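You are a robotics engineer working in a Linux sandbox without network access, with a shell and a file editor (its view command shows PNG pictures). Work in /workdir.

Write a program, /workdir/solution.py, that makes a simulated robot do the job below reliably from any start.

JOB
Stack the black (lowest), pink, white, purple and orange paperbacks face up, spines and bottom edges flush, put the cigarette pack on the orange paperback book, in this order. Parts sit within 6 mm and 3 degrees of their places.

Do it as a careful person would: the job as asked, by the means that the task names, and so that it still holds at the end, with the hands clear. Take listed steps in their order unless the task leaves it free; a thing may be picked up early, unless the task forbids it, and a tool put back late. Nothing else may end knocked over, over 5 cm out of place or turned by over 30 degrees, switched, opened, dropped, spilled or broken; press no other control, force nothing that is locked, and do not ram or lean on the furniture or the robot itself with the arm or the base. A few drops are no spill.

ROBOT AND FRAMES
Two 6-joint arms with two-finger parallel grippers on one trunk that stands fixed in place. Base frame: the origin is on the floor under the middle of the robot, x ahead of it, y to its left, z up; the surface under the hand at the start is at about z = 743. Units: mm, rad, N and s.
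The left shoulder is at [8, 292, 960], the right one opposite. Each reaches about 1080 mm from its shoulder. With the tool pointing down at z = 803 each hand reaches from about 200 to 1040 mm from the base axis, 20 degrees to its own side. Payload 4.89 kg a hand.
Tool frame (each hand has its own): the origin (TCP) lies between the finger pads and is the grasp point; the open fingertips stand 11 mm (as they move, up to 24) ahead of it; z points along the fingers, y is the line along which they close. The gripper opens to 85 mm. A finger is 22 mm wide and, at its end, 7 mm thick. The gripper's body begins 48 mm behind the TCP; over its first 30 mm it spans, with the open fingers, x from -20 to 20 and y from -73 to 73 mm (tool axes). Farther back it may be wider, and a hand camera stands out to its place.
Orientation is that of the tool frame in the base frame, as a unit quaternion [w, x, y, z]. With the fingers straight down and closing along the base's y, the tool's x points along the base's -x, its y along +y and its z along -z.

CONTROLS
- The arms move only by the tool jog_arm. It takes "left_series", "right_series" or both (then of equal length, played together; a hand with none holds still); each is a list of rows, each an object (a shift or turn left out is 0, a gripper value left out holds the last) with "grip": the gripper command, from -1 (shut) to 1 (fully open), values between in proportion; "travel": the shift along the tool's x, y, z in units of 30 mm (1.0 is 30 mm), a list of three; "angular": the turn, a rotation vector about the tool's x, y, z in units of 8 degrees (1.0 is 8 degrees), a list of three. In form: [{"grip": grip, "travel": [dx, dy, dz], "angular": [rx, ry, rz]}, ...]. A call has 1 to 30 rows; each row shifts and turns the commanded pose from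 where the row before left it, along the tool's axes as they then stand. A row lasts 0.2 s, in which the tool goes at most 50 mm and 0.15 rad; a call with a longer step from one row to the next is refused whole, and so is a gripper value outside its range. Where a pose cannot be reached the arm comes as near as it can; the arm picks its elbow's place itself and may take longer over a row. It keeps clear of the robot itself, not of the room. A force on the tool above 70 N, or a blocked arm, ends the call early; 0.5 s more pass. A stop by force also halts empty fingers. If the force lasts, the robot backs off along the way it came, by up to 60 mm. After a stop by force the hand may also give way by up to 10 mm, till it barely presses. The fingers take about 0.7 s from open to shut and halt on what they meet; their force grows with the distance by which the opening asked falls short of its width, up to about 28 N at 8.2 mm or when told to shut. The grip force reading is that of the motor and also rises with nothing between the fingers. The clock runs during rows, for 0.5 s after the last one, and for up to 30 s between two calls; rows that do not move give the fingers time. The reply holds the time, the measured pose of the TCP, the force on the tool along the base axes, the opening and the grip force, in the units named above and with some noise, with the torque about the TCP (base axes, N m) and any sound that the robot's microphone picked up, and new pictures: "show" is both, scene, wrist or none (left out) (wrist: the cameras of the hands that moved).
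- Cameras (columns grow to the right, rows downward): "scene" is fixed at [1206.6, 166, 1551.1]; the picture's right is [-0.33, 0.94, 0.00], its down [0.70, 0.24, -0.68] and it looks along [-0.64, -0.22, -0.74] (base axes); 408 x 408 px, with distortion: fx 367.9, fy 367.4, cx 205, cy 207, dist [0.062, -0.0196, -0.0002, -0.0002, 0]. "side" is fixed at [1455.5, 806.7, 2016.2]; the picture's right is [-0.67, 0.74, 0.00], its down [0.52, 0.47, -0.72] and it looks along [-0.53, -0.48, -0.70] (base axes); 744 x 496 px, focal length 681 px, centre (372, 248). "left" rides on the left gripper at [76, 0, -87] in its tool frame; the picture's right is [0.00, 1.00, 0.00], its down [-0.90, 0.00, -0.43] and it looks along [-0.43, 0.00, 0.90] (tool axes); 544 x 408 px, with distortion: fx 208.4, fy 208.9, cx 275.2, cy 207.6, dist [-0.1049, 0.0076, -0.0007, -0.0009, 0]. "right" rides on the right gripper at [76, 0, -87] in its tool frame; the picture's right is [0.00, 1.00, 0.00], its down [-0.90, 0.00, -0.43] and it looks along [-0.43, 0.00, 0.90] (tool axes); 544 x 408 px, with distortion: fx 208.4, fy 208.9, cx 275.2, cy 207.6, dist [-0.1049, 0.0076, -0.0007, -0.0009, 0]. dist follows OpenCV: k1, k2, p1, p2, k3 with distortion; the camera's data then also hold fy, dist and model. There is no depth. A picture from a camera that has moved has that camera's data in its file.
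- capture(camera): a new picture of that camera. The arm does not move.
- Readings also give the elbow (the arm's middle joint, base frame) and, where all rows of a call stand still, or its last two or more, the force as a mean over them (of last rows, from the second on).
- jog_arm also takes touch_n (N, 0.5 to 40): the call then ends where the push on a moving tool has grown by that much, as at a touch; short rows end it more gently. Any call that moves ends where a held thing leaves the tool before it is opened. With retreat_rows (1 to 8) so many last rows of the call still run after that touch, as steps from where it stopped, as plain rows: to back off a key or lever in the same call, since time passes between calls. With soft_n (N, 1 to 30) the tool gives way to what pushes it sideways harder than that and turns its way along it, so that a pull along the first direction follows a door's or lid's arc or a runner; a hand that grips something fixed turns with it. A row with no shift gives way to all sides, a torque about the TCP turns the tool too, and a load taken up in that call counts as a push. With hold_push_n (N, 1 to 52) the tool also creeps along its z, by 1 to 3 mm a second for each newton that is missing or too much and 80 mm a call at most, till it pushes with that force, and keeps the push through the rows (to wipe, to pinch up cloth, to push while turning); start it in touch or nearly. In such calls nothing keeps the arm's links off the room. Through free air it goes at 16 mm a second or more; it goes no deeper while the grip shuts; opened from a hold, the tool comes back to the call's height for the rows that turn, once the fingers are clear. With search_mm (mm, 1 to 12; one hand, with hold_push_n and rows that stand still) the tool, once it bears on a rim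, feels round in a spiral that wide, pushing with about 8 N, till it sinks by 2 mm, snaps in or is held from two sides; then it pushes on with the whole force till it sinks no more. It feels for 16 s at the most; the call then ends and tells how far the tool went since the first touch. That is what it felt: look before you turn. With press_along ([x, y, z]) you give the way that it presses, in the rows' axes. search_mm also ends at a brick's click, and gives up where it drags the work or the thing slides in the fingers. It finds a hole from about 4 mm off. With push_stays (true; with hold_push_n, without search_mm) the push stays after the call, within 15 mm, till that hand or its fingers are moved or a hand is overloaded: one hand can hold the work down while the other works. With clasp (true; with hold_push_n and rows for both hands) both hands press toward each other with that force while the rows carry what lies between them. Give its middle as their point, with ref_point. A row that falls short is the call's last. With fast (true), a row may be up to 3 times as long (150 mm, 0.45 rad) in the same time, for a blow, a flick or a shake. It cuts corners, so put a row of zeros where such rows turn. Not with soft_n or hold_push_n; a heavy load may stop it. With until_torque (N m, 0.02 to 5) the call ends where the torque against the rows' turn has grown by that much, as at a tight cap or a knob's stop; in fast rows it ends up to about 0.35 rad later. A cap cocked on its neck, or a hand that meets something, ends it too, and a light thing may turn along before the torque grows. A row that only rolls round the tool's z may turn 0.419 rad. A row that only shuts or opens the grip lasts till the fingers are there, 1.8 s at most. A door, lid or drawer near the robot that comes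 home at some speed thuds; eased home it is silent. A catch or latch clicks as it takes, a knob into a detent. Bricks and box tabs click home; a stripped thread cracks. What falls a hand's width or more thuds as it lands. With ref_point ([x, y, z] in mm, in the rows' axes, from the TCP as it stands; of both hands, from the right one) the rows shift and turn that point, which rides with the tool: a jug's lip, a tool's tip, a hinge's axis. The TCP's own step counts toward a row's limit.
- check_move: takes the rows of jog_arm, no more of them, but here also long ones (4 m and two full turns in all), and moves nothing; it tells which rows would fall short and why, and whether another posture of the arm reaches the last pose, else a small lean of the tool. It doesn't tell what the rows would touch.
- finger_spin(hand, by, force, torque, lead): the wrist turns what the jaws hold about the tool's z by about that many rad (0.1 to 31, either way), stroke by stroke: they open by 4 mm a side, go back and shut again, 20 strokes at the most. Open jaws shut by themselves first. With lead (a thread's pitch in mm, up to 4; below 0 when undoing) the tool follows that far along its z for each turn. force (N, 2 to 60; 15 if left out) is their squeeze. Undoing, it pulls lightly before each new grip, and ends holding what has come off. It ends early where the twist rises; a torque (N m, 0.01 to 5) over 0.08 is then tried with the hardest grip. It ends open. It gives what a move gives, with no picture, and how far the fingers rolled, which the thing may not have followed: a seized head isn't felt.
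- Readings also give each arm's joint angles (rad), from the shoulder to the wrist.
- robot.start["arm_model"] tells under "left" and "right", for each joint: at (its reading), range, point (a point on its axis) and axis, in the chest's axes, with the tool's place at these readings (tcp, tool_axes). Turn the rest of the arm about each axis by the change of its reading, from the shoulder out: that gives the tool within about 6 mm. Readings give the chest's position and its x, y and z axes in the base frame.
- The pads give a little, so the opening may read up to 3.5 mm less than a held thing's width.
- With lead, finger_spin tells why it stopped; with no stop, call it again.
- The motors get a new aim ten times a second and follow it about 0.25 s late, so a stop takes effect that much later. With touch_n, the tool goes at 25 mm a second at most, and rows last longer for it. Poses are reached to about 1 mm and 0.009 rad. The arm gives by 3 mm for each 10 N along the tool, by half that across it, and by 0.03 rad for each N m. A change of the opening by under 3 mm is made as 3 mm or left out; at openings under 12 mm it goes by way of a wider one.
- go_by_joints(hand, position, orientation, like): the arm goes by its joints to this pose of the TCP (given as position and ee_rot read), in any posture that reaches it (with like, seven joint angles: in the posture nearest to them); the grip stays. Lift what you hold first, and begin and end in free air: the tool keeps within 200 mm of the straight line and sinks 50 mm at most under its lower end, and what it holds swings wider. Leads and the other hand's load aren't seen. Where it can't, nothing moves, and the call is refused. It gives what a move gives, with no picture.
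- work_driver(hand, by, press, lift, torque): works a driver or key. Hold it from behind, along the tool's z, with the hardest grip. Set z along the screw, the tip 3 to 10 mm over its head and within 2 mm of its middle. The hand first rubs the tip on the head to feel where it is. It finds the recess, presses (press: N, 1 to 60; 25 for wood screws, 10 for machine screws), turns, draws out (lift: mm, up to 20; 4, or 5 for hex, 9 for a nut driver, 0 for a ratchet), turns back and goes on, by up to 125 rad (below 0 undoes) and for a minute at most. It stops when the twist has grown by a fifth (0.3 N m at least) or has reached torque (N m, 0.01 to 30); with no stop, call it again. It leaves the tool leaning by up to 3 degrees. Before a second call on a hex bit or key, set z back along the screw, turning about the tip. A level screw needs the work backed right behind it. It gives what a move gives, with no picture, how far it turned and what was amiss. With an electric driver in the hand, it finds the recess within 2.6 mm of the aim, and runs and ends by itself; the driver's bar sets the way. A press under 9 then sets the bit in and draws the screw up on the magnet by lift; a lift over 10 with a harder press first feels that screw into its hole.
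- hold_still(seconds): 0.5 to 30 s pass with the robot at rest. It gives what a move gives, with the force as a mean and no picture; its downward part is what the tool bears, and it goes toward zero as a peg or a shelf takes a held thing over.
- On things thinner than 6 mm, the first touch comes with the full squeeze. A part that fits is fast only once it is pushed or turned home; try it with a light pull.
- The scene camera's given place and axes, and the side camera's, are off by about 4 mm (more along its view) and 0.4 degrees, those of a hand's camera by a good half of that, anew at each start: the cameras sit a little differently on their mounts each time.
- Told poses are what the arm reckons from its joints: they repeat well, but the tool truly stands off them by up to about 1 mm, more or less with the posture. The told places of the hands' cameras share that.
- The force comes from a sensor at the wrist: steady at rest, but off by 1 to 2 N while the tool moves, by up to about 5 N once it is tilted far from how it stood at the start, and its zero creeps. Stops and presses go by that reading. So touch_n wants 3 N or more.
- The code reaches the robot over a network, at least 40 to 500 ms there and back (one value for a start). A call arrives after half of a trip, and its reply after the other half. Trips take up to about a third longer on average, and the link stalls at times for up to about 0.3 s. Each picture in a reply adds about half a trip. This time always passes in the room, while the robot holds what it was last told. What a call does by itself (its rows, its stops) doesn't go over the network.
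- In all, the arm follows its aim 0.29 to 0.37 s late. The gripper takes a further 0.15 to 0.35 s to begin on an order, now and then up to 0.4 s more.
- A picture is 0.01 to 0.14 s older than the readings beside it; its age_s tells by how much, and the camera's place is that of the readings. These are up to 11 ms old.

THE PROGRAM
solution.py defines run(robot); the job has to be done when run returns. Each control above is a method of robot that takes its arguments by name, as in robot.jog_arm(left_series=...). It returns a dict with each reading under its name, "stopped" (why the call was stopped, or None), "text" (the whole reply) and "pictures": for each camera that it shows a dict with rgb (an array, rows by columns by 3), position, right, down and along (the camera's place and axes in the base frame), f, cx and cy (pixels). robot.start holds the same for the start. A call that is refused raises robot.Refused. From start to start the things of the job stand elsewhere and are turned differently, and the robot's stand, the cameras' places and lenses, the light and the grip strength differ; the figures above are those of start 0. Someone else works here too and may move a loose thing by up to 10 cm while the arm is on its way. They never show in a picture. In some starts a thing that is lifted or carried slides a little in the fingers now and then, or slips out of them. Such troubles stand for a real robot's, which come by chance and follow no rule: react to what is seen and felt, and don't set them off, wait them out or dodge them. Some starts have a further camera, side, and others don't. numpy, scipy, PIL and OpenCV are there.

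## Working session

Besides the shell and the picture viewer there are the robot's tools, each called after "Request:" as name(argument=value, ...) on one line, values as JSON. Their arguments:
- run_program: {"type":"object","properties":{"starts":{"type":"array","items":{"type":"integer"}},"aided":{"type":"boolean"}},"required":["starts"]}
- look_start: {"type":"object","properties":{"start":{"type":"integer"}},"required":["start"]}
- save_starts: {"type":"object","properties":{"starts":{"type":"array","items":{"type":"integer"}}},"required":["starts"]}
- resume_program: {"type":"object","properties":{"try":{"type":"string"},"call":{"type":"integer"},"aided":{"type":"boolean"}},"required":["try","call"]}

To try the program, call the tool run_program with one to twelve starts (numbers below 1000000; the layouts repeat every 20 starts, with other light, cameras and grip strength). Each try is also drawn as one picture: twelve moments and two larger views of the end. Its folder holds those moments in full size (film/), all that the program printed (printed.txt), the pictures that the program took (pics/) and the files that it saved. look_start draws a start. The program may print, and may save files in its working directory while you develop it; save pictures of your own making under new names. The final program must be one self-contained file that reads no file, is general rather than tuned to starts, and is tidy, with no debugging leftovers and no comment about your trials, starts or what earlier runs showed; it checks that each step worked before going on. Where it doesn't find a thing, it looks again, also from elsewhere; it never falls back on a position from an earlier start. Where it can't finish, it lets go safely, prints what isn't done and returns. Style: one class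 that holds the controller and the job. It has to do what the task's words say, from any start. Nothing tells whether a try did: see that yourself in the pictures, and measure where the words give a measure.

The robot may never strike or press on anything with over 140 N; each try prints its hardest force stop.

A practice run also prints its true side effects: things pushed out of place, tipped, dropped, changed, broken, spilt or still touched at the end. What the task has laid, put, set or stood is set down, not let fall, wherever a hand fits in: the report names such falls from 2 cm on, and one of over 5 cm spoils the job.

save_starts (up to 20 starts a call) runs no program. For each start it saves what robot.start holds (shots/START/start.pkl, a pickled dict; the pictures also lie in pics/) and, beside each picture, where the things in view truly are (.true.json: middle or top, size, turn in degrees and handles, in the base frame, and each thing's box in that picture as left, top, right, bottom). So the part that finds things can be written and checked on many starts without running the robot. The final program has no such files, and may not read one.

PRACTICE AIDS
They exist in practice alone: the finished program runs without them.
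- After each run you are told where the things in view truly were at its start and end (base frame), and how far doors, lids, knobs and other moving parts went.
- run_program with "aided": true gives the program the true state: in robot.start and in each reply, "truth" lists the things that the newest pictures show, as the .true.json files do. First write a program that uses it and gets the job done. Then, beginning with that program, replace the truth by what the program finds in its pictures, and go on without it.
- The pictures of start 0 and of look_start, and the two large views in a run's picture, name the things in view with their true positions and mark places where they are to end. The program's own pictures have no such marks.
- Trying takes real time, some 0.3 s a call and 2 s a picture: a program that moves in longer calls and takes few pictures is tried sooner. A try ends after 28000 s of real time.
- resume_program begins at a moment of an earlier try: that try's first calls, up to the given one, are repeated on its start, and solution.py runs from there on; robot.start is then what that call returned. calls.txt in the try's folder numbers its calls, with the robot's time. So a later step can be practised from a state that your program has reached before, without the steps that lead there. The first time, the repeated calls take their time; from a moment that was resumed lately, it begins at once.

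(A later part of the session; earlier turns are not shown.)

Request:
run_program(starts=[226,228,230,231,232,235,236,237,238,233], aided=true)

```text
start 226: the program ran to its end; ended at 777 s after 357 calls; force stops 0; side effects: none; picture: runs/017_start226/film.png
truly, at the start (base frame, mm): black paperback book middle [753.0, -227.0, 755.0], turned 92.0 degrees; pale pink paperback book middle [701.0, -129.0, 745.0], turned 142.0 degrees; white paperback book middle [604.0, 11.0, 746.0], turned 153.0 degrees; purple paperback book middle [702.0, 221.0, 748.0], turned 91.0 degrees; orange paperback book middle [810.0, 433.0, 747.0], turned -6.0 degrees; cigarette pack middle [971.0, 129.0, 753.0], turned 32.0 degrees; cover of the black paperback book middle [754.0, -227.0, 771.0], turned to -0.0 degrees (shut 0.0, open 180.0); front half of the black paperback book middle [754.0, -227.0, 765.0], turned to -0.0 degrees (shut 0.0, open 180.0); cover of the pale pink paperback book middle [701.0, -129.0, 751.0], turned to -0.0 degrees (shut 0.0, open 180.0); front half of the pale pink paperback book middle [701.0, -129.0, 749.0], turned to -0.0 degrees (shut 0.0, open 180.0); cover of the purple paperback book middle [702.0, 221.0, 762.0], turned to -0.0 degrees (shut 0.0, open 180.0); front half of the purple paperback book middle [702.0, 221.0, 757.0], turned to -0.0 degrees (shut 0.0, open 180.0); cover of the white paperback book middle [604.0, 11.0, 754.0], turned to -0.0 degrees (shut 0.0, open 180.0); front half of the white paperback book middle [604.0, 11.0, 751.0], turned to -0.0 degrees (shut 0.0, open 180.0)
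truly, at the end (base frame, mm): black paperback book middle [759.0, -181.0, 748.0], turned -121.0 degrees; pale pink paperback book middle [754.0, -177.0, 766.0], turned -121.0 degrees; white paperback book middle [753.0, -178.0, 776.0], turned -121.0 degrees; purple paperback book middle [745.0, -160.0, 790.0], turned -120.0 degrees; orange paperback book middle [744.0, -155.0, 809.0], turned -120.0 degrees; cigarette pack middle [741.0, -152.0, 831.0], turned -121.0 degrees; cover of the orange paperback book middle [744.0, -155.0, 820.0], turned to -0.0 degrees (shut 0.0, open 180.0); front half of the orange paperback book middle [744.0, -155.0, 816.0], turned to -0.0 degrees (shut 0.0, open 180.0); cover of the purple paperback book middle [745.0, -160.0, 804.0], turned to -0.0 degrees (shut 0.0, open 180.0); front half of the purple paperback book middle [745.0, -160.0, 799.0], turned to -0.0 degrees (shut 0.0, open 180.0); cigarette pack lid middle [777.0, -174.0, 834.0], turned to -0.0 degrees (shut 0.0, open 150.0); cover of the white paperback book middle [753.0, -178.0, 784.0], turned to -0.0 degrees (shut 0.0, open 180.0); front half of the white paperback book middle [753.0, -178.0, 781.0], turned to -0.0 degrees (shut 0.0, open 180.0); cover of the pale pink paperback book middle [754.0, -177.0, 772.0], turned to -0.0 degrees (shut 0.0, open 180.0); front half of the pale pink paperback book middle [754.0, -177.0, 770.0], turned to -0.0 degrees (shut 0.0, open 180.0); cover of the black paperback book middle [759.0, -181.0, 763.0], turned to -0.0 degrees (shut 0.0, open 180.0)
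truly, parts that move: cover of the black paperback book turns from 0 (shut) to 180 (open) degrees: -0 at the start, -0 to -0 on the way, -0 at the end; front half of the black paperback book turns from 0 (shut) to 180 (open) degrees: -0 at the start, -0 to -0 on the way, -0 at the end; cover of the pale pink paperback book turns from 0 (shut) to 180 (open) degrees: -0 at the start, -0 to -0 on the way, -0 at the end; front half of the pale pink paperback book turns from 0 (shut) to 180 (open) degrees: -0 at the start, -0 to -0 on the way, -0 at the end; cover of the purple paperback book turns from 0 (shut) to 180 (open) degrees: -0 at the start, -0 to -0 on the way, -0 at the end; front half of the purple paperback book turns from 0 (shut) to 180 (open) degrees: -0 at the start, -0 to -0 on the way, -0 at the end; cover of the white paperback book turns from 0 (shut) to 180 (open) degrees: -0 at the start, -0 to -0 on the way, -0 at the end; front half of the white paperback book turns from 0 (shut) to 180 (open) degrees: -0 at the start, -0 to -0 on the way, -0 at the end
errors 0.9/0 0.6/0 0.8/1 0.8/1 4.2/-1
stack 6 plans 15 ['PLAN black -> purple (\'push\', "(\'left\', False', 'PLAN black -> black (\'push\', "(\'right\', False', 'in_place pack False off 2.8 [-1.3  2.2  0.2]'] real 1320s

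start 228: the program ran to its end; ended at 470 s after 240 calls; force stops 0; side effects: none; picture: runs/017_start228/film.png
truly, at the start (base frame, mm): black paperback book middle [667.0, -286.0, 755.0], turned 117.0 degrees; pale pink paperback book middle [578.0, -219.0, 745.0], turned 167.0 degrees; white paperback book middle [410.0, -109.0, 746.0], turned 157.0 degrees; purple paperback book middle [556.0, 121.0, 748.0], turned 87.0 degrees; orange paperback book middle [568.0, 343.0, 747.0], turned 179.0 degrees; cigarette pack middle [856.0, 43.0, 753.0], turned -144.0 degrees; cover of the black paperback book middle [667.0, -286.0, 771.0], turned to -0.0 degrees (shut 0.0, open 180.0); front half of the black paperback book middle [667.0, -286.0, 765.0], turned to -0.0 degrees (shut 0.0, open 180.0); cover of the pale pink paperback book middle [578.0, -219.0, 751.0], turned to -0.0 degrees (shut 0.0, open 180.0); cover of the purple paperback book middle [556.0, 121.0, 762.0], turned to -0.0 degrees (shut 0.0, open 180.0); front half of the pale pink paperback book middle [578.0, -219.0, 749.0], turned to -0.0 degrees (shut 0.0, open 180.0); front half of the purple paperback book middle [556.0, 121.0, 757.0], turned to -0.0 degrees (shut 0.0, open 180.0); cover of the orange paperback book middle [568.0, 343.0, 758.0], turned to -0.0 degrees (shut 0.0, open 180.0); front half of the orange paperback book middle [568.0, 343.0, 754.0], turned to -0.0 degrees (shut 0.0, open 180.0); cover of the white paperback book middle [410.0, -109.0, 754.0], turned to -0.0 degrees (shut 0.0, open 180.0); front half of the white paperback book middle [410.0, -109.0, 751.0], turned to -0.0 degrees (shut 0.0, open 180.0)
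truly, at the end (base frame, mm): black paperback book middle [756.0, -156.0, 748.0], turned 168.0 degrees; pale pink paperback book middle [757.0, -150.0, 766.0], turned 169.0 degrees; white paperback book middle [756.0, -149.0, 776.0], turned 168.0 degrees; purple paperback book middle [771.0, -136.0, 790.0], turned 169.0 degrees; orange paperback book middle [776.0, -133.0, 809.0], turned 168.0 degrees; cigarette pack middle [776.0, -133.0, 831.0], turned 168.0 degrees; wooden book rack middle [505.0, 660.0, 808.0], turned 180.0 degrees; cigarette pack lid middle [767.0, -173.0, 834.0], turned to -0.0 degrees (shut 0.0, open 150.0); cover of the yellow paperback book middle [752.0, 512.0, 775.0], turned to -0.0 degrees (shut 0.0, open 180.0); front half of the yellow paperback book middle [752.0, 512.0, 772.0], turned to -0.0 degrees (shut 0.0, open 180.0); yellow paperback book middle [752.0, 512.0, 765.0], turned 86.0 degrees; cover of the blue paperback book middle [750.0, 515.0, 760.0], turned to -0.0 degrees (shut 0.0, open 180.0); front half of the blue paperback book middle [750.0, 515.0, 756.0], turned to -0.0 degrees (shut 0.0, open 180.0); blue paperback book middle [750.0, 515.0, 747.0], turned 94.0 degrees; cover of the white paperback book middle [756.0, -149.0, 784.0], turned to -0.0 degrees (shut 0.0, open 180.0); front half of the white paperback book middle [756.0, -149.0, 781.0], turned to -0.0 degrees (shut 0.0, open 180.0)
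truly, parts that move: cover of the black paperback book turns from 0 (shut) to 180 (open) degrees: -0 at the start, -0 to -0 on the way, -0 at the end; front half of the black paperback book turns from 0 (shut) to 180 (open) degrees: -0 at the start, -0 to -0 on the way, -0 at the end; cover of the pale pink paperback book turns from 0 (shut) to 180 (open) degrees: -0 at the start, -0 to -0 on the way, -0 at the end; cover of the purple paperback book turns from 0 (shut) to 180 (open) degrees: -0 at the start, -0 to -0 on the way, -0 at the end; front half of the pale pink paperback book turns from 0 (shut) to 180 (open) degrees: -0 at the start, -0 to -0 on the way, -0 at the end; front half of the purple paperback book turns from 0 (shut) to 180 (open) degrees: -0 at the start, -0 to -0 on the way, -0 at the end; cover of the orange paperback book turns from 0 (shut) to 180 (open) degrees: -0 at the start, -0 to -0 on the way, -0 at the end; front half of the orange paperback book turns from 0 (shut) to 180 (open) degrees: -0 at the start, -0 to -0 on the way, -0 at the end
errors 0.5/1 0.5/0 0.6/1 0.4/0 0.0/0
stack 6 plans 10 ['PLAN black -> black (\'push\', "(\'right\', False'] real 961s

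start 230: the program ran to its end; ended at 536 s after 292 calls; force stops 0; side effects: none; picture: runs/017_start230/film.png
truly, at the start (base frame, mm): black paperback book middle [606.0, -344.0, 755.0], turned 88.0 degrees; pale pink paperback book middle [560.0, -243.0, 745.0], turned 138.0 degrees; white paperback book middle [415.0, -110.0, 746.0], turned 154.0 degrees; purple paperback book middle [621.0, 77.0, 748.0], turned -7.0 degrees; orange paperback book middle [515.0, 361.0, 747.0], turned -91.0 degrees; cigarette pack middle [793.0, -18.0, 753.0], turned -104.0 degrees; cover of the black paperback book middle [607.0, -344.0, 771.0], turned to -0.0 degrees (shut 0.0, open 180.0); front half of the black paperback book middle [607.0, -344.0, 765.0], turned to -0.0 degrees (shut 0.0, open 180.0); cover of the purple paperback book middle [621.0, 77.0, 762.0], turned to -0.0 degrees (shut 0.0, open 180.0); front half of the purple paperback book middle [621.0, 77.0, 757.0], turned to -0.0 degrees (shut 0.0, open 180.0); cover of the pale pink paperback book middle [560.0, -243.0, 751.0], turned to -0.0 degrees (shut 0.0, open 180.0); front half of the pale pink paperback book middle [560.0, -243.0, 749.0], turned to -0.0 degrees (shut 0.0, open 180.0); cover of the orange paperback book middle [515.0, 361.0, 758.0], turned to -0.0 degrees (shut 0.0, open 180.0); front half of the orange paperback book middle [515.0, 361.0, 754.0], turned to -0.0 degrees (shut 0.0, open 180.0); cover of the white paperback book middle [415.0, -110.0, 754.0], turned to -0.0 degrees (shut 0.0, open 180.0); front half of the white paperback book middle [415.0, -110.0, 751.0], turned to -0.0 degrees (shut 0.0, open 180.0)
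truly, at the end (base frame, mm): black paperback book middle [580.0, 60.0, 748.0], turned -135.0 degrees; pale pink paperback book middle [574.0, 66.0, 766.0], turned -136.0 degrees; white paperback book middle [574.0, 65.0, 776.0], turned -135.0 degrees; purple paperback book middle [570.0, 82.0, 790.0], turned -134.0 degrees; orange paperback book middle [571.0, 88.0, 809.0], turned -135.0 degrees; cigarette pack middle [570.0, 89.0, 831.0], turned -135.0 degrees; cover of the orange paperback book middle [571.0, 88.0, 820.0], turned to -0.0 degrees (shut 0.0, open 180.0); front half of the orange paperback book middle [571.0, 88.0, 816.0], turned to -0.0 degrees (shut 0.0, open 180.0); cover of the purple paperback book middle [570.0, 82.0, 804.0], turned to -0.0 degrees (shut 0.0, open 180.0); front half of the purple paperback book middle [570.0, 82.0, 799.0], turned to -0.0 degrees (shut 0.0, open 180.0); cigarette pack lid middle [600.0, 60.0, 834.0], turned to -0.0 degrees (shut 0.0, open 150.0); cover of the white paperback book middle [574.0, 65.0, 784.0], turned to -0.0 degrees (shut 0.0, open 180.0); front half of the white paperback book middle [574.0, 65.0, 781.0], turned to -0.0 degrees (shut 0.0, open 180.0); wooden book rack middle [505.0, 660.0, 808.0], turned 180.0 degrees; cover of the pale pink paperback book middle [574.0, 66.0, 772.0], turned to -0.0 degrees (shut 0.0, open 180.0); front half of the pale pink paperback book middle [574.0, 66.0, 770.0], turned to -0.0 degrees (shut 0.0, open 180.0)
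truly, parts that move: cover of the black paperback book turns from 0 (shut) to 180 (open) degrees: -0 at the start, -0 to -0 on the way, -0 at the end; front half of the black paperback book turns from 0 (shut) to 180 (open) degrees: -0 at the start, -0 to -0 on the way, -0 at the end; cover of the purple paperback book turns from 0 (shut) to 180 (open) degrees: -0 at the start, -0 to -0 on the way, -0 at the end; front half of the purple paperback book turns from 0 (shut) to 180 (open) degrees: -0 at the start, -0 to -0 on the way, -0 at the end; cover of the pale pink paperback book turns from 0 (shut) to 180 (open) degrees: -0 at the start, -0 to -0 on the way, -0 at the end; front half of the pale pink paperback book turns from 0 (shut) to 180 (open) degrees: -0 at the start, -0 to -0 on the way, -0 at the end; cover of the orange paperback book turns from 0 (shut) to 180 (open) degrees: -0 at the start, -0 to -0 on the way, -0 at the end; front half of the orange paperback book turns from 0 (shut) to 180 (open) degrees: -0 at the start, -0 to -0 on the way, -0 at the end
errors 2.0/-1 0.8/0 1.6/1 1.4/0 1.4/0
stack 6 plans 11 ['PLAN black -> black (\'push\', "(\'right\', False'] real 1150s

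start 231: the program ran to its end; ended at 542 s after 317 calls; force stops 0; side effects: none; picture: runs/017_start231/film.png
truly, at the start (base frame, mm): black paperback book middle [664.0, -367.0, 755.0], turned 100.0 degrees; pale pink paperback book middle [598.0, -278.0, 745.0], turned 150.0 degrees; white paperback book middle [410.0, -158.0, 746.0], turned 157.0 degrees; purple paperback book middle [637.0, 31.0, 748.0], turned -143.0 degrees; orange paperback book middle [521.0, 313.0, 747.0], turned 29.0 degrees; cigarette pack middle [871.0, -84.0, 753.0], turned -38.0 degrees; cover of the black paperback book middle [664.0, -367.0, 771.0], turned to -0.0 degrees (shut 0.0, open 180.0); front half of the black paperback book middle [664.0, -367.0, 765.0], turned to -0.0 degrees (shut 0.0, open 180.0); cover of the purple paperback book middle [637.0, 31.0, 762.0], turned to -0.0 degrees (shut 0.0, open 180.0); front half of the purple paperback book middle [637.0, 31.0, 757.0], turned to -0.0 degrees (shut 0.0, open 180.0); cover of the orange paperback book middle [521.0, 313.0, 758.0], turned to -0.0 degrees (shut 0.0, open 180.0); front half of the orange paperback book middle [521.0, 313.0, 754.0], turned to -0.0 degrees (shut 0.0, open 180.0); cover of the pale pink paperback book middle [598.0, -278.0, 751.0], turned to -0.0 degrees (shut 0.0, open 180.0); front half of the pale pink paperback book middle [598.0, -278.0, 749.0], turned to -0.0 degrees (shut 0.0, open 180.0); cover of the white paperback book middle [410.0, -158.0, 754.0], turned to -0.0 degrees (shut 0.0, open 180.0); front half of the white paperback book middle [410.0, -158.0, 751.0], turned to -0.0 degrees (shut 0.0, open 180.0)
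truly, at the end (base frame, mm): black paperback book middle [801.0, -189.0, 748.0], turned 179.0 degrees; pale pink paperback book middle [801.0, -182.0, 766.0], turned 179.0 degrees; white paperback book middle [799.0, -182.0, 776.0], turned 179.0 degrees; purple paperback book middle [810.0, -166.0, 790.0], turned 179.0 degrees; orange paperback book middle [816.0, -162.0, 809.0], turned 179.0 degrees; cigarette pack middle [816.0, -161.0, 831.0], turned 179.0 degrees; wooden book rack middle [505.0, 610.0, 808.0], turned -180.0 degrees; book middle [515.0, 685.0, 857.0], turned 90.0 degrees; cover of the yellow paperback book middle [752.0, 462.0, 775.0], turned to -0.0 degrees (shut 0.0, open 180.0); front half of the yellow paperback book middle [752.0, 462.0, 772.0], turned to -0.0 degrees (shut 0.0, open 180.0); yellow paperback book middle [752.0, 462.0, 765.0], turned 86.0 degrees; cover of the blue paperback book middle [750.0, 465.0, 760.0], turned to -0.0 degrees (shut 0.0, open 180.0); front half of the blue paperback book middle [750.0, 465.0, 756.0], turned to -0.0 degrees (shut 0.0, open 180.0); blue paperback book middle [750.0, 465.0, 747.0], turned 94.0 degrees; cigarette pack lid middle [815.0, -203.0, 834.0], turned to -0.0 degrees (shut 0.0, open 150.0); cover of the white paperback book middle [799.0, -182.0, 784.0], turned to -0.0 degrees (shut 0.0, open 180.0)
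truly, parts that move: cover of the black paperback book turns from 0 (shut) to 180 (open) degrees: -0 at the start, -0 to -0 on the way, -0 at the end; front half of the black paperback book turns from 0 (shut) to 180 (open) degrees: -0 at the start, -0 to -0 on the way, -0 at the end; cover of the purple paperback book turns from 0 (shut) to 180 (open) degrees: -0 at the start, -0 to -0 on the way, -0 at the end; front half of the purple paperback book turns from 0 (shut) to 180 (open) degrees: -0 at the start, -0 to -0 on the way, -0 at the end; cover of the orange paperback book turns from 0 (shut) to 180 (open) degrees: -0 at the start, -0 to -0 on the way, -0 at the end; front half of the orange paperback book turns from 0 (shut) to 180 (open) degrees: -0 at the start, -0 to -0 on the way, -0 at the end; cover of the pale pink paperback book turns from 0 (shut) to 180 (open) degrees: -0 at the start, -0 to -0 on the way, -0 at the end; front half of the pale pink paperback book turns from 0 (shut) to 180 (open) degrees: -0 at the start, -0 to -0 on the way, -0 at the end
errors 0.5/0 1.1/0 1.4/0 0.3/0 1.0/0
stack 6 plans 13 ['PLAN black -> black (\'push\', "(\'right\', False', '!! TRUTH moved purple pa [69. 14.  0.] yaw 2.', 'PLAN white -> white (\'push\', "(\'right\', False'] real 1091s

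start 232: the program ran to its end; ended at 694 s after 321 calls; force stops 0; side effects: none; picture: runs/017_start232/film.png
truly, at the start (base frame, mm): black paperback book middle [657.0, -356.0, 755.0], turned 114.0 degrees; pale pink paperback book middle [572.0, -286.0, 745.0], turned 164.0 degrees; white paperback book middle [412.0, -158.0, 746.0], turned 165.0 degrees; purple paperback book middle [580.0, 75.0, 748.0], turned 78.0 degrees; orange paperback book middle [529.0, 315.0, 747.0], turned -17.0 degrees; cigarette pack middle [842.0, -80.0, 753.0], turned 50.0 degrees; cover of the black paperback book middle [658.0, -357.0, 771.0], turned to -0.0 degrees (shut 0.0, open 180.0); front half of the black paperback book middle [658.0, -357.0, 765.0], turned to -0.0 degrees (shut 0.0, open 180.0); cover of the pale pink paperback book middle [572.0, -286.0, 751.0], turned to -0.0 degrees (shut 0.0, open 180.0); front half of the pale pink paperback book middle [572.0, -286.0, 749.0], turned to -0.0 degrees (shut 0.0, open 180.0); cover of the purple paperback book middle [580.0, 75.0, 762.0], turned to -0.0 degrees (shut 0.0, open 180.0); front half of the purple paperback book middle [580.0, 75.0, 757.0], turned to -0.0 degrees (shut 0.0, open 180.0); cover of the orange paperback book middle [529.0, 315.0, 758.0], turned to -0.0 degrees (shut 0.0, open 180.0); front half of the orange paperback book middle [529.0, 315.0, 754.0], turned to -0.0 degrees (shut 0.0, open 180.0); cover of the white paperback book middle [412.0, -158.0, 754.0], turned to -0.0 degrees (shut 0.0, open 180.0); front half of the white paperback book middle [412.0, -158.0, 751.0], turned to -0.0 degrees (shut 0.0, open 180.0)
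truly, at the end (base frame, mm): black paperback book middle [758.0, -60.0, 748.0], turned 144.0 degrees; pale pink paperback book middle [762.0, -56.0, 766.0], turned 144.0 degrees; white paperback book middle [762.0, -55.0, 776.0], turned 144.0 degrees; purple paperback book middle [780.0, -49.0, 790.0], turned 144.0 degrees; orange paperback book middle [785.0, -47.0, 809.0], turned 144.0 degrees; cigarette pack middle [786.0, -48.0, 831.0], turned 145.0 degrees; wooden book rack middle [505.0, 610.0, 808.0], turned -180.0 degrees; book middle [515.0, 685.0, 857.0], turned 90.0 degrees; cover of the yellow paperback book middle [752.0, 462.0, 775.0], turned to -0.0 degrees (shut 0.0, open 180.0); front half of the yellow paperback book middle [752.0, 462.0, 772.0], turned to -0.0 degrees (shut 0.0, open 180.0); yellow paperback book middle [752.0, 462.0, 765.0], turned 86.0 degrees; cover of the blue paperback book middle [750.0, 465.0, 760.0], turned to -0.0 degrees (shut 0.0, open 180.0); front half of the blue paperback book middle [750.0, 465.0, 756.0], turned to -0.0 degrees (shut 0.0, open 180.0); blue paperback book middle [750.0, 465.0, 747.0], turned 94.0 degrees; cigarette pack lid middle [762.0, -82.0, 834.0], turned to -0.0 degrees (shut 0.0, open 150.0)
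truly, parts that move: cover of the black paperback book turns from 0 (shut) to 180 (open) degrees: -0 at the start, -0 to -0 on the way, -0 at the end; front half of the black paperback book turns from 0 (shut) to 180 (open) degrees: -0 at the start, -0 to -0 on the way, -0 at the end; cover of the pale pink paperback book turns from 0 (shut) to 180 (open) degrees: -0 at the start, -0 to -0 on the way, -0 at the end; front half of the pale pink paperback book turns from 0 (shut) to 180 (open) degrees: -0 at the start, -0 to -0 on the way, -0 at the end; cover of the purple paperback book turns from 0 (shut) to 180 (open) degrees: -0 at the start, -0 to -0 on the way, -0 at the end; front half of the purple paperback book turns from 0 (shut) to 180 (open) degrees: -0 at the start, -0 to -0 on the way, -0 at the end; cover of the orange paperback book turns from 0 (shut) to 180 (open) degrees: -0 at the start, -0 to -0 on the way, -0 at the end; front half of the orange paperback book turns from 0 (shut) to 180 (open) degrees: -0 at the start, -0 to -0 on the way, -0 at the end
errors 1.3/0 1.4/0 1.8/0 0.7/0 1.4/1
stack 6 plans 13 ['PLAN black -> black (\'push\', "(\'right\', False', 'PLAN white -> white (\'push\', "(\'right\', False', 'in_place purple False off 3.4 [ 0.  -3.1  0.3'] real 1261s

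start 235: the program ran to its end; ended at 517 s after 293 calls; force stops 0; side effects: none; picture: runs/017_start235/film.png
truly, at the start (base frame, mm): black paperback book middle [776.0, -267.0, 755.0], turned 102.0 degrees; pale pink paperback book middle [707.0, -180.0, 745.0], turned 152.0 degrees; white paperback book middle [521.0, -47.0, 746.0], turned 155.0 degrees; purple paperback book middle [749.0, 174.0, 748.0], turned -88.0 degrees; orange paperback book middle [675.0, 365.0, 747.0], turned 172.0 degrees; cigarette pack middle [917.0, 32.0, 753.0], turned 40.0 degrees; cover of the purple paperback book middle [749.0, 174.0, 762.0], turned to -0.0 degrees (shut 0.0, open 180.0); cover of the black paperback book middle [777.0, -268.0, 771.0], turned to -0.0 degrees (shut 0.0, open 180.0); front half of the purple paperback book middle [749.0, 174.0, 757.0], turned to -0.0 degrees (shut 0.0, open 180.0); front half of the black paperback book middle [776.0, -268.0, 765.0], turned to -0.0 degrees (shut 0.0, open 180.0); cover of the pale pink paperback book middle [707.0, -180.0, 751.0], turned to -0.0 degrees (shut 0.0, open 180.0); front half of the pale pink paperback book middle [707.0, -180.0, 749.0], turned to -0.0 degrees (shut 0.0, open 180.0); cover of the orange paperback book middle [675.0, 365.0, 758.0], turned to -0.0 degrees (shut 0.0, open 180.0); cover of the white paperback book middle [521.0, -47.0, 754.0], turned to -0.0 degrees (shut 0.0, open 180.0); front half of the orange paperback book middle [675.0, 365.0, 754.0], turned to -0.0 degrees (shut 0.0, open 180.0); front half of the white paperback book middle [521.0, -47.0, 751.0], turned to -0.0 degrees (shut 0.0, open 180.0)
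truly, at the end (base frame, mm): black paperback book middle [759.0, -120.0, 748.0], turned -135.0 degrees; pale pink paperback book middle [755.0, -114.0, 766.0], turned -135.0 degrees; white paperback book middle [754.0, -115.0, 776.0], turned -135.0 degrees; purple paperback book middle [750.0, -97.0, 790.0], turned -135.0 degrees; orange paperback book middle [751.0, -90.0, 809.0], turned -135.0 degrees; cigarette pack middle [751.0, -90.0, 831.0], turned -135.0 degrees; cigarette pack lid middle [780.0, -120.0, 834.0], turned to -0.0 degrees (shut 0.0, open 150.0); cover of the orange paperback book middle [751.0, -90.0, 820.0], turned to -0.0 degrees (shut 0.0, open 180.0); cover of the purple paperback book middle [750.0, -97.0, 804.0], turned to -0.0 degrees (shut 0.0, open 180.0); front half of the orange paperback book middle [751.0, -90.0, 816.0], turned to -0.0 degrees (shut 0.0, open 180.0); cover of the white paperback book middle [754.0, -115.0, 784.0], turned to -0.0 degrees (shut 0.0, open 180.0); front half of the white paperback book middle [754.0, -115.0, 781.0], turned to -0.0 degrees (shut 0.0, open 180.0); front half of the purple paperback book middle [750.0, -97.0, 799.0], turned to -0.0 degrees (shut 0.0, open 180.0); cover of the pale pink paperback book middle [755.0, -114.0, 772.0], turned to -0.0 degrees (shut 0.0, open 180.0); front half of the pale pink paperback book middle [755.0, -114.0, 770.0], turned to -0.0 degrees (shut 0.0, open 180.0); wooden book rack middle [605.0, 710.0, 808.0], turned 180.0 degrees
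truly, parts that move: cover of the purple paperback book turns from 0 (shut) to 180 (open) degrees: -0 at the start, -0 to -0 on the way, -0 at the end; cover of the black paperback book turns from 0 (shut) to 180 (open) degrees: -0 at the start, -0 to -0 on the way, -0 at the end; front half of the purple paperback book turns from 0 (shut) to 180 (open) degrees: -0 at the start, -0 to -0 on the way, -0 at the end; front half of the black paperback book turns from 0 (shut) to 180 (open) degrees: -0 at the start, -0 to -0 on the way, -0 at the end; cover of the pale pink paperback book turns from 0 (shut) to 180 (open) degrees: -0 at the start, -0 to -0 on the way, -0 at the end; front half of the pale pink paperback book turns from 0 (shut) to 180 (open) degrees: -0 at the start, -0 to -0 on the way, -0 at the end; cover of the orange paperback book turns from 0 (shut) to 180 (open) degrees: -0 at the start, -0 to -0 on the way, -0 at the end; cover of the white paperback book turns from 0 (shut) to 180 (open) degrees: -0 at the start, -0 to -0 on the way, -0 at the end
errors 1.5/0 1.0/0 0.4/0 1.1/0 0.0/0
stack 6 plans 13 ['PLAN black -> black (\'push\', "(\'right\', False', 'PLAN black -> pink (\'push\', "(\'right\', False,', '!! TRUTH moved white pap [30. 48.  0.] yaw 1.'] real 1099s

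start 236: the program ran to its end; ended at 465 s after 258 calls; force stops 0; side effects: none; picture: runs/017_start236/film.png
truly, at the start (base frame, mm): black paperback book middle [590.0, -368.0, 755.0], turned 90.0 degrees; pale pink paperback book middle [540.0, -269.0, 745.0], turned 140.0 degrees; white paperback book middle [388.0, -137.0, 746.0], turned 139.0 degrees; purple paperback book middle [491.0, 113.0, 748.0], turned 73.0 degrees; orange paperback book middle [492.0, 308.0, 747.0], turned -85.0 degrees; cigarette pack middle [795.0, -116.0, 753.0], turned 66.0 degrees; cover of the black paperback book middle [590.0, -368.0, 771.0], turned to -0.0 degrees (shut 0.0, open 180.0); front half of the black paperback book middle [590.0, -368.0, 765.0], turned to -0.0 degrees (shut 0.0, open 180.0); cover of the purple paperback book middle [491.0, 113.0, 762.0], turned to -0.0 degrees (shut 0.0, open 180.0); front half of the purple paperback book middle [491.0, 113.0, 757.0], turned to -0.0 degrees (shut 0.0, open 180.0); cover of the pale pink paperback book middle [540.0, -269.0, 751.0], turned to -0.0 degrees (shut 0.0, open 180.0); front half of the pale pink paperback book middle [540.0, -269.0, 749.0], turned to -0.0 degrees (shut 0.0, open 180.0); cover of the orange paperback book middle [492.0, 308.0, 758.0], turned to -0.0 degrees (shut 0.0, open 180.0); front half of the orange paperback book middle [492.0, 308.0, 754.0], turned to -0.0 degrees (shut 0.0, open 180.0); cigarette pack lid middle [756.0, -99.0, 756.0], turned to -0.0 degrees (shut 0.0, open 150.0); cover of the yellow paperback book middle [702.0, 462.0, 775.0], turned to -0.0 degrees (shut 0.0, open 180.0)
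truly, at the end (base frame, mm): black paperback book middle [600.0, -186.0, 748.0], turned 131.0 degrees; pale pink paperback book middle [605.0, -184.0, 766.0], turned 131.0 degrees; white paperback book middle [605.0, -180.0, 776.0], turned 131.0 degrees; purple paperback book middle [623.0, -178.0, 790.0], turned 131.0 degrees; orange paperback book middle [630.0, -182.0, 809.0], turned 130.0 degrees; cigarette pack middle [630.0, -179.0, 831.0], turned 131.0 degrees; cigarette pack lid middle [599.0, -206.0, 834.0], turned to -0.0 degrees (shut 0.0, open 150.0); cover of the orange paperback book middle [630.0, -182.0, 820.0], turned to -0.0 degrees (shut 0.0, open 180.0); front half of the orange paperback book middle [630.0, -182.0, 816.0], turned to -0.0 degrees (shut 0.0, open 180.0); cover of the purple paperback book middle [623.0, -178.0, 804.0], turned to -0.0 degrees (shut 0.0, open 180.0); cover of the white paperback book middle [605.0, -180.0, 784.0], turned to -0.0 degrees (shut 0.0, open 180.0); front half of the purple paperback book middle [623.0, -178.0, 799.0], turned to -0.0 degrees (shut 0.0, open 180.0); front half of the white paperback book middle [605.0, -180.0, 781.0], turned to -0.0 degrees (shut 0.0, open 180.0); cover of the pale pink paperback book middle [605.0, -184.0, 772.0], turned to -0.0 degrees (shut 0.0, open 180.0); front half of the pale pink paperback book middle [605.0, -184.0, 770.0], turned to -0.0 degrees (shut 0.0, open 180.0); cover of the black paperback book middle [600.0, -186.0, 763.0], turned to -0.0 degrees (shut 0.0, open 180.0)
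truly, parts that move: cover of the black paperback book turns from 0 (shut) to 180 (open) degrees: -0 at the start, -0 to -0 on the way, -0 at the end; front half of the black paperback book turns from 0 (shut) to 180 (open) degrees: -0 at the start, -0 to -0 on the way, -0 at the end; cover of the purple paperback book turns from 0 (shut) to 180 (open) degrees: -0 at the start, -0 to -0 on the way, -0 at the end; front half of the purple paperback book turns from 0 (shut) to 180 (open) degrees: -0 at the start, -0 to -0 on the way, -0 at the end; cover of the pale pink paperback book turns from 0 (shut) to 180 (open) degrees: -0 at the start, -0 to -0 on the way, -0 at the end; front half of the pale pink paperback book turns from 0 (shut) to 180 (open) degrees: -0 at the start, -0 to -0 on the way, -0 at the end; cover of the orange paperback book turns from 0 (shut) to 180 (open) degrees: -0 at the start, -0 to -0 on the way, -0 at the end; front half of the orange paperback book turns from 0 (shut) to 180 (open) degrees: -0 at the start, -0 to -0 on the way, -0 at the end
errors 2.3/0 0.8/0 1.0/0 2.8/-1 3.0/1
stack 6 plans 10 ['PLAN black -> black (\'push\', "(\'right\', False'] real 980s

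start 237: the program ran to its end; ended at 424 s after 263 calls; force stops 0; side effects: none; picture: runs/017_start237/film.png
truly, at the start (base frame, mm): black paperback book middle [593.0, -314.0, 755.0], turned 96.0 degrees; pale pink paperback book middle [534.0, -221.0, 745.0], turned 146.0 degrees; white paperback book middle [414.0, -98.0, 746.0], turned 159.0 degrees; purple paperback book middle [562.0, 129.0, 748.0], turned 95.0 degrees; orange paperback book middle [634.0, 311.0, 747.0], turned -92.0 degrees; cigarette pack middle [786.0, 81.0, 753.0], turned 36.0 degrees; cover of the purple paperback book middle [562.0, 129.0, 762.0], turned to -0.0 degrees (shut 0.0, open 180.0); front half of the purple paperback book middle [562.0, 129.0, 757.0], turned to -0.0 degrees (shut 0.0, open 180.0); cover of the orange paperback book middle [634.0, 311.0, 758.0], turned to -0.0 degrees (shut 0.0, open 180.0); front half of the orange paperback book middle [634.0, 311.0, 754.0], turned to -0.0 degrees (shut 0.0, open 180.0); cigarette pack lid middle [761.0, 114.0, 756.0], turned to -0.0 degrees (shut 0.0, open 150.0); cover of the black paperback book middle [594.0, -315.0, 771.0], turned to -0.0 degrees (shut 0.0, open 180.0); front half of the black paperback book middle [594.0, -315.0, 765.0], turned to -0.0 degrees (shut 0.0, open 180.0); cover of the pale pink paperback book middle [534.0, -221.0, 751.0], turned to -0.0 degrees (shut 0.0, open 180.0); front half of the pale pink paperback book middle [534.0, -221.0, 749.0], turned to -0.0 degrees (shut 0.0, open 180.0); cover of the white paperback book middle [414.0, -98.0, 754.0], turned to -0.0 degrees (shut 0.0, open 180.0)
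truly, at the end (base frame, mm): black paperback book middle [755.0, -167.0, 748.0], turned 171.0 degrees; pale pink paperback book middle [755.0, -161.0, 766.0], turned 171.0 degrees; white paperback book middle [754.0, -161.0, 776.0], turned 171.0 degrees; purple paperback book middle [768.0, -146.0, 790.0], turned 171.0 degrees; orange paperback book middle [773.0, -143.0, 809.0], turned 171.0 degrees; cigarette pack middle [775.0, -142.0, 831.0], turned 171.0 degrees; wooden book rack middle [505.0, 660.0, 808.0], turned -180.0 degrees; cigarette pack lid middle [768.0, -183.0, 834.0], turned to -0.0 degrees (shut 0.0, open 150.0); cover of the yellow paperback book middle [752.0, 512.0, 775.0], turned to -0.0 degrees (shut 0.0, open 180.0); front half of the yellow paperback book middle [752.0, 512.0, 772.0], turned to -0.0 degrees (shut 0.0, open 180.0); yellow paperback book middle [752.0, 512.0, 765.0], turned 86.0 degrees; cover of the blue paperback book middle [750.0, 515.0, 760.0], turned to -0.0 degrees (shut 0.0, open 180.0); cover of the white paperback book middle [754.0, -161.0, 784.0], turned to -0.0 degrees (shut 0.0, open 180.0); front half of the white paperback book middle [754.0, -161.0, 781.0], turned to -0.0 degrees (shut 0.0, open 180.0); front half of the blue paperback book middle [750.0, 515.0, 756.0], turned to -0.0 degrees (shut 0.0, open 180.0); cover of the pale pink paperback book middle [755.0, -161.0, 772.0], turned to -0.0 degrees (shut 0.0, open 180.0)
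truly, parts that move: cover of the purple paperback book turns from 0 (shut) to 180 (open) degrees: -0 at the start, -0 to -0 on the way, -0 at the end; front half of the purple paperback book turns from 0 (shut) to 180 (open) degrees: -0 at the start, -0 to -0 on the way, -0 at the end; cover of the orange paperback book turns from 0 (shut) to 180 (open) degrees: -0 at the start, -0 to -0 on the way, -0 at the end; front half of the orange paperback book turns from 0 (shut) to 180 (open) degrees: -0 at the start, -0 to -0 on the way, -0 at the end; cigarette pack lid turns from 0 (shut) to 150 (open) degrees: -0 at the start, -0 to -0 on the way, -0 at the end; cover of the black paperback book turns from 0 (shut) to 180 (open) degrees: -0 at the start, -0 to -0 on the way, -0 at the end; front half of the black paperback book turns from 0 (shut) to 180 (open) degrees: -0 at the start, -0 to -0 on the way, -0 at the end; cover of the pale pink paperback book turns from 0 (shut) to 180 (open) degrees: -0 at the start, -0 to -0 on the way, -0 at the end
errors 1.1/0 1.5/0 0.5/0 0.7/0 2.2/0
stack 6 plans 10 ['PLAN black -> black (\'push\', "(\'right\', False'] real 916s

start 238: the program ran to its end; ended at 503 s after 249 calls; force stops 0; side effects: none; picture: runs/017_start238/film.png
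truly, at the start (base frame, mm): black paperback book middle [668.0, -282.0, 755.0], turned 103.0 degrees; pale pink paperback book middle [598.0, -195.0, 745.0], turned 153.0 degrees; white paperback book middle [410.0, -59.0, 746.0], turned 157.0 degrees; purple paperback book middle [588.0, 160.0, 748.0], turned 81.0 degrees; orange paperback book middle [644.0, 394.0, 747.0], turned -67.0 degrees; cigarette pack middle [766.0, 188.0, 753.0], turned -91.0 degrees; cover of the purple paperback book middle [588.0, 160.0, 762.0], turned to -0.0 degrees (shut 0.0, open 180.0); front half of the purple paperback book middle [588.0, 160.0, 757.0], turned to -0.0 degrees (shut 0.0, open 180.0); cover of the black paperback book middle [668.0, -282.0, 771.0], turned to -0.0 degrees (shut 0.0, open 180.0); front half of the black paperback book middle [668.0, -282.0, 765.0], turned to -0.0 degrees (shut 0.0, open 180.0); cover of the orange paperback book middle [644.0, 394.0, 758.0], turned to -0.0 degrees (shut 0.0, open 180.0); front half of the orange paperback book middle [644.0, 394.0, 754.0], turned to -0.0 degrees (shut 0.0, open 180.0); cigarette pack lid middle [808.0, 187.0, 756.0], turned to -0.0 degrees (shut 0.0, open 150.0); cover of the pale pink paperback book middle [598.0, -195.0, 751.0], turned to -0.0 degrees (shut 0.0, open 180.0); front half of the pale pink paperback book middle [598.0, -195.0, 749.0], turned to -0.0 degrees (shut 0.0, open 180.0)
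truly, at the end (base frame, mm): black paperback book middle [780.0, -21.0, 748.0], turned 60.0 degrees; pale pink paperback book middle [785.0, -25.0, 766.0], turned 59.0 degrees; white paperback book middle [787.0, -27.0, 776.0], turned 59.0 degrees; purple paperback book middle [794.0, -42.0, 790.0], turned 60.0 degrees; orange paperback book middle [796.0, -47.0, 809.0], turned 60.0 degrees; cigarette pack middle [795.0, -47.0, 831.0], turned -120.0 degrees; cover of the yellow paperback book middle [752.0, 562.0, 775.0], turned to -0.0 degrees (shut 0.0, open 180.0); wooden book rack middle [505.0, 710.0, 808.0], turned 180.0 degrees; front half of the yellow paperback book middle [752.0, 562.0, 772.0], turned to -0.0 degrees (shut 0.0, open 180.0); yellow paperback book middle [752.0, 562.0, 765.0], turned 86.0 degrees; cover of the blue paperback book middle [750.0, 565.0, 760.0], turned to -0.0 degrees (shut 0.0, open 180.0); front half of the blue paperback book middle [750.0, 565.0, 756.0], turned to -0.0 degrees (shut 0.0, open 180.0); blue paperback book middle [750.0, 565.0, 747.0], turned 94.0 degrees
truly, parts that move: cover of the purple paperback book turns from 0 (shut) to 180 (open) degrees: -0 at the start, -0 to -0 on the way, -0 at the end; front half of the purple paperback book turns from 0 (shut) to 180 (open) degrees: -0 at the start, -0 to -0 on the way, -0 at the end; cover of the black paperback book turns from 0 (shut) to 180 (open) degrees: -0 at the start, -0 to -0 on the way, -0 at the end; front half of the black paperback book turns from 0 (shut) to 180 (open) degrees: -0 at the start, -0 to -0 on the way, -0 at the end; cover of the orange paperback book turns from 0 (shut) to 180 (open) degrees: -0 at the start, -0 to -0 on the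 way, -0 at the end; front half of the orange paperback book turns from 0 (shut) to 180 (open) degrees: -0 at the start, -0 to -0 on the way, -0 at the end; cigarette pack lid turns from 0 (shut) to 150 (open) degrees: -0 at the start, -0 to -0 on the way, -0 at the end; cover of the pale pink paperback book turns from 0 (shut) to 180 (open) degrees: -0 at the start, -0 to -0 on the way, -0 at the end
errors 1.0/-1 3.4/-1 1.2/0 0.1/0 1.0/-180
stack 6 plans 9 ['PLAN black -> black (\'push\', "(\'right\', False'] real 1029s

start 233: the program ran to its end; ended at 671 s after 349 calls; force stops 0; side effects: none; picture: runs/017_start233/film.png
truly, at the start (base frame, mm): black paperback book middle [824.0, -322.0, 755.0], turned 102.0 degrees; pale pink paperback book middle [756.0, -234.0, 745.0], turned 152.0 degrees; white paperback book middle [563.0, -90.0, 746.0], turned 149.0 degrees; purple paperback book middle [774.0, 79.0, 748.0], turned 177.0 degrees; orange paperback book middle [754.0, 348.0, 747.0], turned -102.0 degrees; cigarette pack middle [956.0, 61.0, 753.0], turned 115.0 degrees; cover of the purple paperback book middle [774.0, 79.0, 762.0], turned to -0.0 degrees (shut 0.0, open 180.0); front half of the purple paperback book middle [774.0, 79.0, 757.0], turned to -0.0 degrees (shut 0.0, open 180.0); cover of the white paperback book middle [563.0, -90.0, 754.0], turned to -0.0 degrees (shut 0.0, open 180.0); front half of the white paperback book middle [563.0, -90.0, 751.0], turned to -0.0 degrees (shut 0.0, open 180.0); cover of the orange paperback book middle [754.0, 348.0, 758.0], turned to -0.0 degrees (shut 0.0, open 180.0); front half of the orange paperback book middle [754.0, 348.0, 754.0], turned to -0.0 degrees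 (shut 0.0, open 180.0); cover of the pale pink paperback book middle [756.0, -234.0, 751.0], turned to -0.0 degrees (shut 0.0, open 180.0); front half of the pale pink paperback book middle [756.0, -234.0, 749.0], turned to -0.0 degrees (shut 0.0, open 180.0); cigarette pack lid middle [918.0, 43.0, 756.0], turned to -0.0 degrees (shut 0.0, open 150.0); cover of the black paperback book middle [825.0, -322.0, 771.0], turned to -0.0 degrees (shut 0.0, open 180.0)
truly, at the end (base frame, mm): black paperback book middle [727.0, -186.0, 748.0], turned 164.0 degrees; pale pink paperback book middle [729.0, -181.0, 766.0], turned 164.0 degrees; white paperback book middle [728.0, -180.0, 776.0], turned 164.0 degrees; purple paperback book middle [743.0, -168.0, 790.0], turned 163.0 degrees; orange paperback book middle [749.0, -166.0, 809.0], turned 163.0 degrees; cigarette pack middle [749.0, -165.0, 831.0], turned 163.0 degrees; cigarette pack lid middle [737.0, -205.0, 834.0], turned to -0.0 degrees (shut 0.0, open 150.0); cover of the white paperback book middle [728.0, -180.0, 784.0], turned to -0.0 degrees (shut 0.0, open 180.0); front half of the white paperback book middle [728.0, -180.0, 781.0], turned to -0.0 degrees (shut 0.0, open 180.0); cover of the orange paperback book middle [749.0, -166.0, 820.0], turned to -0.0 degrees (shut 0.0, open 180.0); cover of the purple paperback book middle [743.0, -168.0, 804.0], turned to -0.0 degrees (shut 0.0, open 180.0); cover of the pale pink paperback book middle [729.0, -181.0, 772.0], turned to -0.0 degrees (shut 0.0, open 180.0); front half of the orange paperback book middle [749.0, -166.0, 816.0], turned to -0.0 degrees (shut 0.0, open 180.0); front half of the pale pink paperback book middle [729.0, -181.0, 770.0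], turned to -0.0 degrees (shut 0.0, open 180.0); cover of the black paperback book middle [727.0, -186.0, 763.0], turned to -0.0 degrees (shut 0.0, open 180.0); front half of the purple paperback book middle [743.0, -168.0, 799.0], turned to -0.0 degrees (shut 0.0, open 180.0)
truly, parts that move: cover of the purple paperback book turns from 0 (shut) to 180 (open) degrees: -0 at the start, -0 to -0 on the way, -0 at the end; front half of the purple paperback book turns from 0 (shut) to 180 (open) degrees: -0 at the start, -0 to -0 on the way, -0 at the end; cover of the white paperback book turns from 0 (shut) to 180 (open) degrees: -0 at the start, -0 to -0 on the way, -0 at the end; front half of the white paperback book turns from 0 (shut) to 180 (open) degrees: -0 at the start, -0 to -0 on the way, -0 at the end; cover of the orange paperback book turns from 0 (shut) to 180 (open) degrees: -0 at the start, -0 to -0 on the way, -0 at the end; front half of the orange paperback book turns from 0 (shut) to 180 (open) degrees: -0 at the start, -0 to -0 on the way, -0 at the end; cover of the pale pink paperback book turns from 0 (shut) to 180 (open) degrees: -0 at the start, -0 to -0 on the way, -0 at the end; front half of the pale pink paperback book turns from 0 (shut) to 180 (open) degrees: -0 at the start, -0 to -0 on the way, -0 at the end
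errors 1.3/0 1.0/0 1.4/-1 2.1/-1 1.0/0
stack 6 plans 17 ['PLAN black -> purple (\'push\', "(\'left\', False', 'PLAN black -> black (\'push\', "(\'right\', False'] real 1314s
```

```bash
cd /workdir; for s in 0 1 2 3; do grep -E "FAIL|^[0-9]+ [0-9.]+$" /tmp/s$s.txt | cut -c1-330; done; tail -32 runs/017_start226/log.txt | cut -c1-200
```

```text
6 0 FAIL 19 441s/82s pa:li0[-49 -28   0] pa:li3[-53 157 -24] bl:ro1[161 -24 -38] pi:ro1[108 106   0] pi:ro1[ 62 101  28] bl:ri3[-205   67   52] site[ 709 -183  107] wh:li2[-51  34  -9] pa:C0[640 -60] pi:li3[ -3 -18  -2] pu:C0(0>-30) pi:C3(-14>-45) pi:S0(45>16) wh:li3[-14 -26  -7] wh:S0(47>16) pu:S0(-30>16) or:li1[   1 -121   28]
9 10.2
10 9.9
0 1 FAIL 11 41s/10s bl:ro1[160  66  41] bl:ri3[-58 -85  15] bl:ri1[ 21 230  55] site[ 768 -217  209] pi:S3(-31>29) wh:ri2[-46   7   6] wh:S3(-7>29) pu:C2(-7>-45) pu:S3(44>29) or:S3(34>29) <pack moved [-10. -42.]> FAIL pack
6 1 FAIL 13 46s/8s bl:ro1[159 -25 -38] pi:ro1[44 39  0] pi:ro1[64 98 28] bl:ri0[-10 -11   0] ~pi bl:ri3[-288   46   72] bl:C3(-54>60) site[ 740 -240  240] pi:S3(-10>60) wh:S3(-28>60) pu:S2(-11>-29) or:li2[-153 -162  -32] or:S3(29>60) FAIL pack
8 10.3
9 9.8
15 1 FAIL 11 40s/8s pa:li1[-292   97  -45] bl:ro1[150  63  38] pu:lo1[120 -13 -17] <purple moved [70. 12.]> pi:C3(-27>0) bl:ri2[-141   81   38] site[ 795 -118  177] pi:S3(0>-3) wh:S3(-33>-3) or:lo0[ 84 -59  24] or:lo3[  -9 -194   28] FAIL purple
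6 2 FAIL 14 97s/26s bl:ro1[161 -28 -38] or:li0[ 47 -79 -21] pu:lo3[ 41 -45   0] wh:li3[ -88 -106    0] pi:C3(-37>60) bl:ri3[-89  78 -28] bl:C1(26>-45) bl:C2(44>-29) site[ 741 -181  240] pi:S3(60>60) wh:S3(-33>60) pu:S2(-37>-29) or:li3[-146  -62   38] or:S3(-38>60) FAIL pack
8 10.4
9 10.6
13 2 FAIL 15 52s/10s pu:li2[-138   88    0] bl:ro2[ 45 277 -41] pi:ro0[ 126 -104  -38] pi:ri3[-79 -34 -21] bl:ri0[ -38 -100   15] bl:ri3[-59  20   0] site[ 780 -115   76] pi:ri2[-5 44  0] <pink moved [-45.   8.]> pi:ri3[-108   25    0] pi:S0(-4>-13) wh:S0(55>-13) pu:S0(49>-13) or:li0[-40 -82   0] or:S0(-17>-13) FAIL pack
15 2 FAIL 9 32s/7s pu:lo2[  10 -117  -28] pu:lo0[ 89 149 -41] <purple moved [-53. -19.]> pu:lo0[79 45 13] bl:ri2[-26 315   0] bl:li2[-27 101  24] site[743 126 127] pi:S3(-27>-53) wh:S3(-22>-53) FAIL purple
 298   675      see True pack (969.1 134.4 32.1) lv0.0 true (968 134 32) z753 tilt 0 cov 1.00 [13, 13] d[ 0.3 -0.5  0.3 -0.8] z21.3 tilt 0.9 moved 1.1
 300   682       follow True {'touch_n': 5} {'left': (array([ 0.3, -0.2, -0. ]), array([ 2.1, -0.4,  0.8]), array([212.1,  30. ]))}
 302   693       follow True {'touch_n': 12} {'left': (array([0.2, 0.6, 0.3]), array([2. , 0. , 1.1]), array([212.9,  30. ]))}
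 307   697      see True pack (794.2 18.8 32.8) lv0.0 true (793 19 33) z753 tilt 0 cov 1.00 [13, 4, 11] d[ 1.6 -2.   0.6 -0.3] z21.6 tilt 4.1 moved 2.7
 307   697 PLAN pack -> pack ('stack', '1', '(748.5 -156.5 -120.5)') 0.5s
 312   708      see True pack (794.2 18.4 32.9) lv0.0 true (793 19 33) z753 tilt 0 cov 1.00 [13, 12] d[ 0.2 -0.5  0.8 -0.3] z21.8 tilt 3.6 moved 0.4
 315   712    close_in True pack cov 0.77 [10] d[ 0.4 -0.9  1.8 -0. ] z22.8 tilt 1.3
 316   716       follow True {'touch_n': 5} {'right': (array([-0.4,  0.4,  0.1]), array([-0.9,  0.1, -0.1]), array([302.9,   0. ]))}
 318   719       pinch True 45.5 12.3
 319   721       pinch True 45.5 12.4
 320   722       pinch True 45.5 12.3
 321   724       pinch True 45.5 12.1
 322   726       pinch True 45.5 12.8
 323   727       pinch True 45.5 12.3
 324   729       pinch True 45.5 12.0
 325   730       pinch True 45.5 12.3
 326   732       pinch True 45.5 12.4
 327   734       pinch True 45.5 12.6
 329   738       STOP stopped in row 7 (right hand): the force on the tool changed by as much as was asked; the commanded 
 329   738       follow False {'touch_n': 3} {'right': (array([-0.9,  0.4,  1.3]), array([-0.6,  0.6,  0.7]), array([149.5,   0. ]))}
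 335   743      see True pack (751.1 -156.5 -120.3) lv77.8 true (749 -157 -121) z831 tilt 0 cov 0.85 [7, 10] d[ 2.5  0.   0.8 -0.1] z99.6 tilt 2.8 moved 2.8
 335   743   in_place pack False off 2.8 [-1.3  2.2  0.2]
 335   743 PLAN pack -> pack ('stack', '1', '(748.5 -156.5 -120.5)') 0.0s
 339   747      see True pack (751.1 -156.3 -120.2) lv77.8 true (749 -157 -121) z831 tilt 0 cov 1.00 [9, 10] d[-0.1  0.2  0.5  0. ] z99.3 tilt 0.8 moved 0.4
 343   752    close_in True pack cov 0.69 [9] d[-0.1  0.2  0.8 -0.4] z99.7 tilt 1.6
 344   756       follow True {'touch_n': 5} {'right': (array([-0.5,  0.5,  0.1]), array([-0.2,  0.8,  0.1]), array([149.8,   0. ]))}
 346   760       pinch True 45.5 11.9
 347   761       pinch True 45.5 12.1
 348   762       pinch True 45.5 12.9
 350   766       follow True {'touch_n': 3} {'right': (array([-0.7,  0.6,  0.7]), array([-0.8,  0.2,  1. ]), array([149.5,   0. ]))}
 356   772      see True pack (748.2 -154.6 -120.8) lv77.8 true (746 -155 -121) z831 tilt 0 cov 0.85 [7, 10] d[-0.4  2.   0.7 -0.2] z99.5 tilt 2.5 moved 2.1
 356   772   in_place pack True off 2.1 [-1.5 -1.2 -0.3]
```

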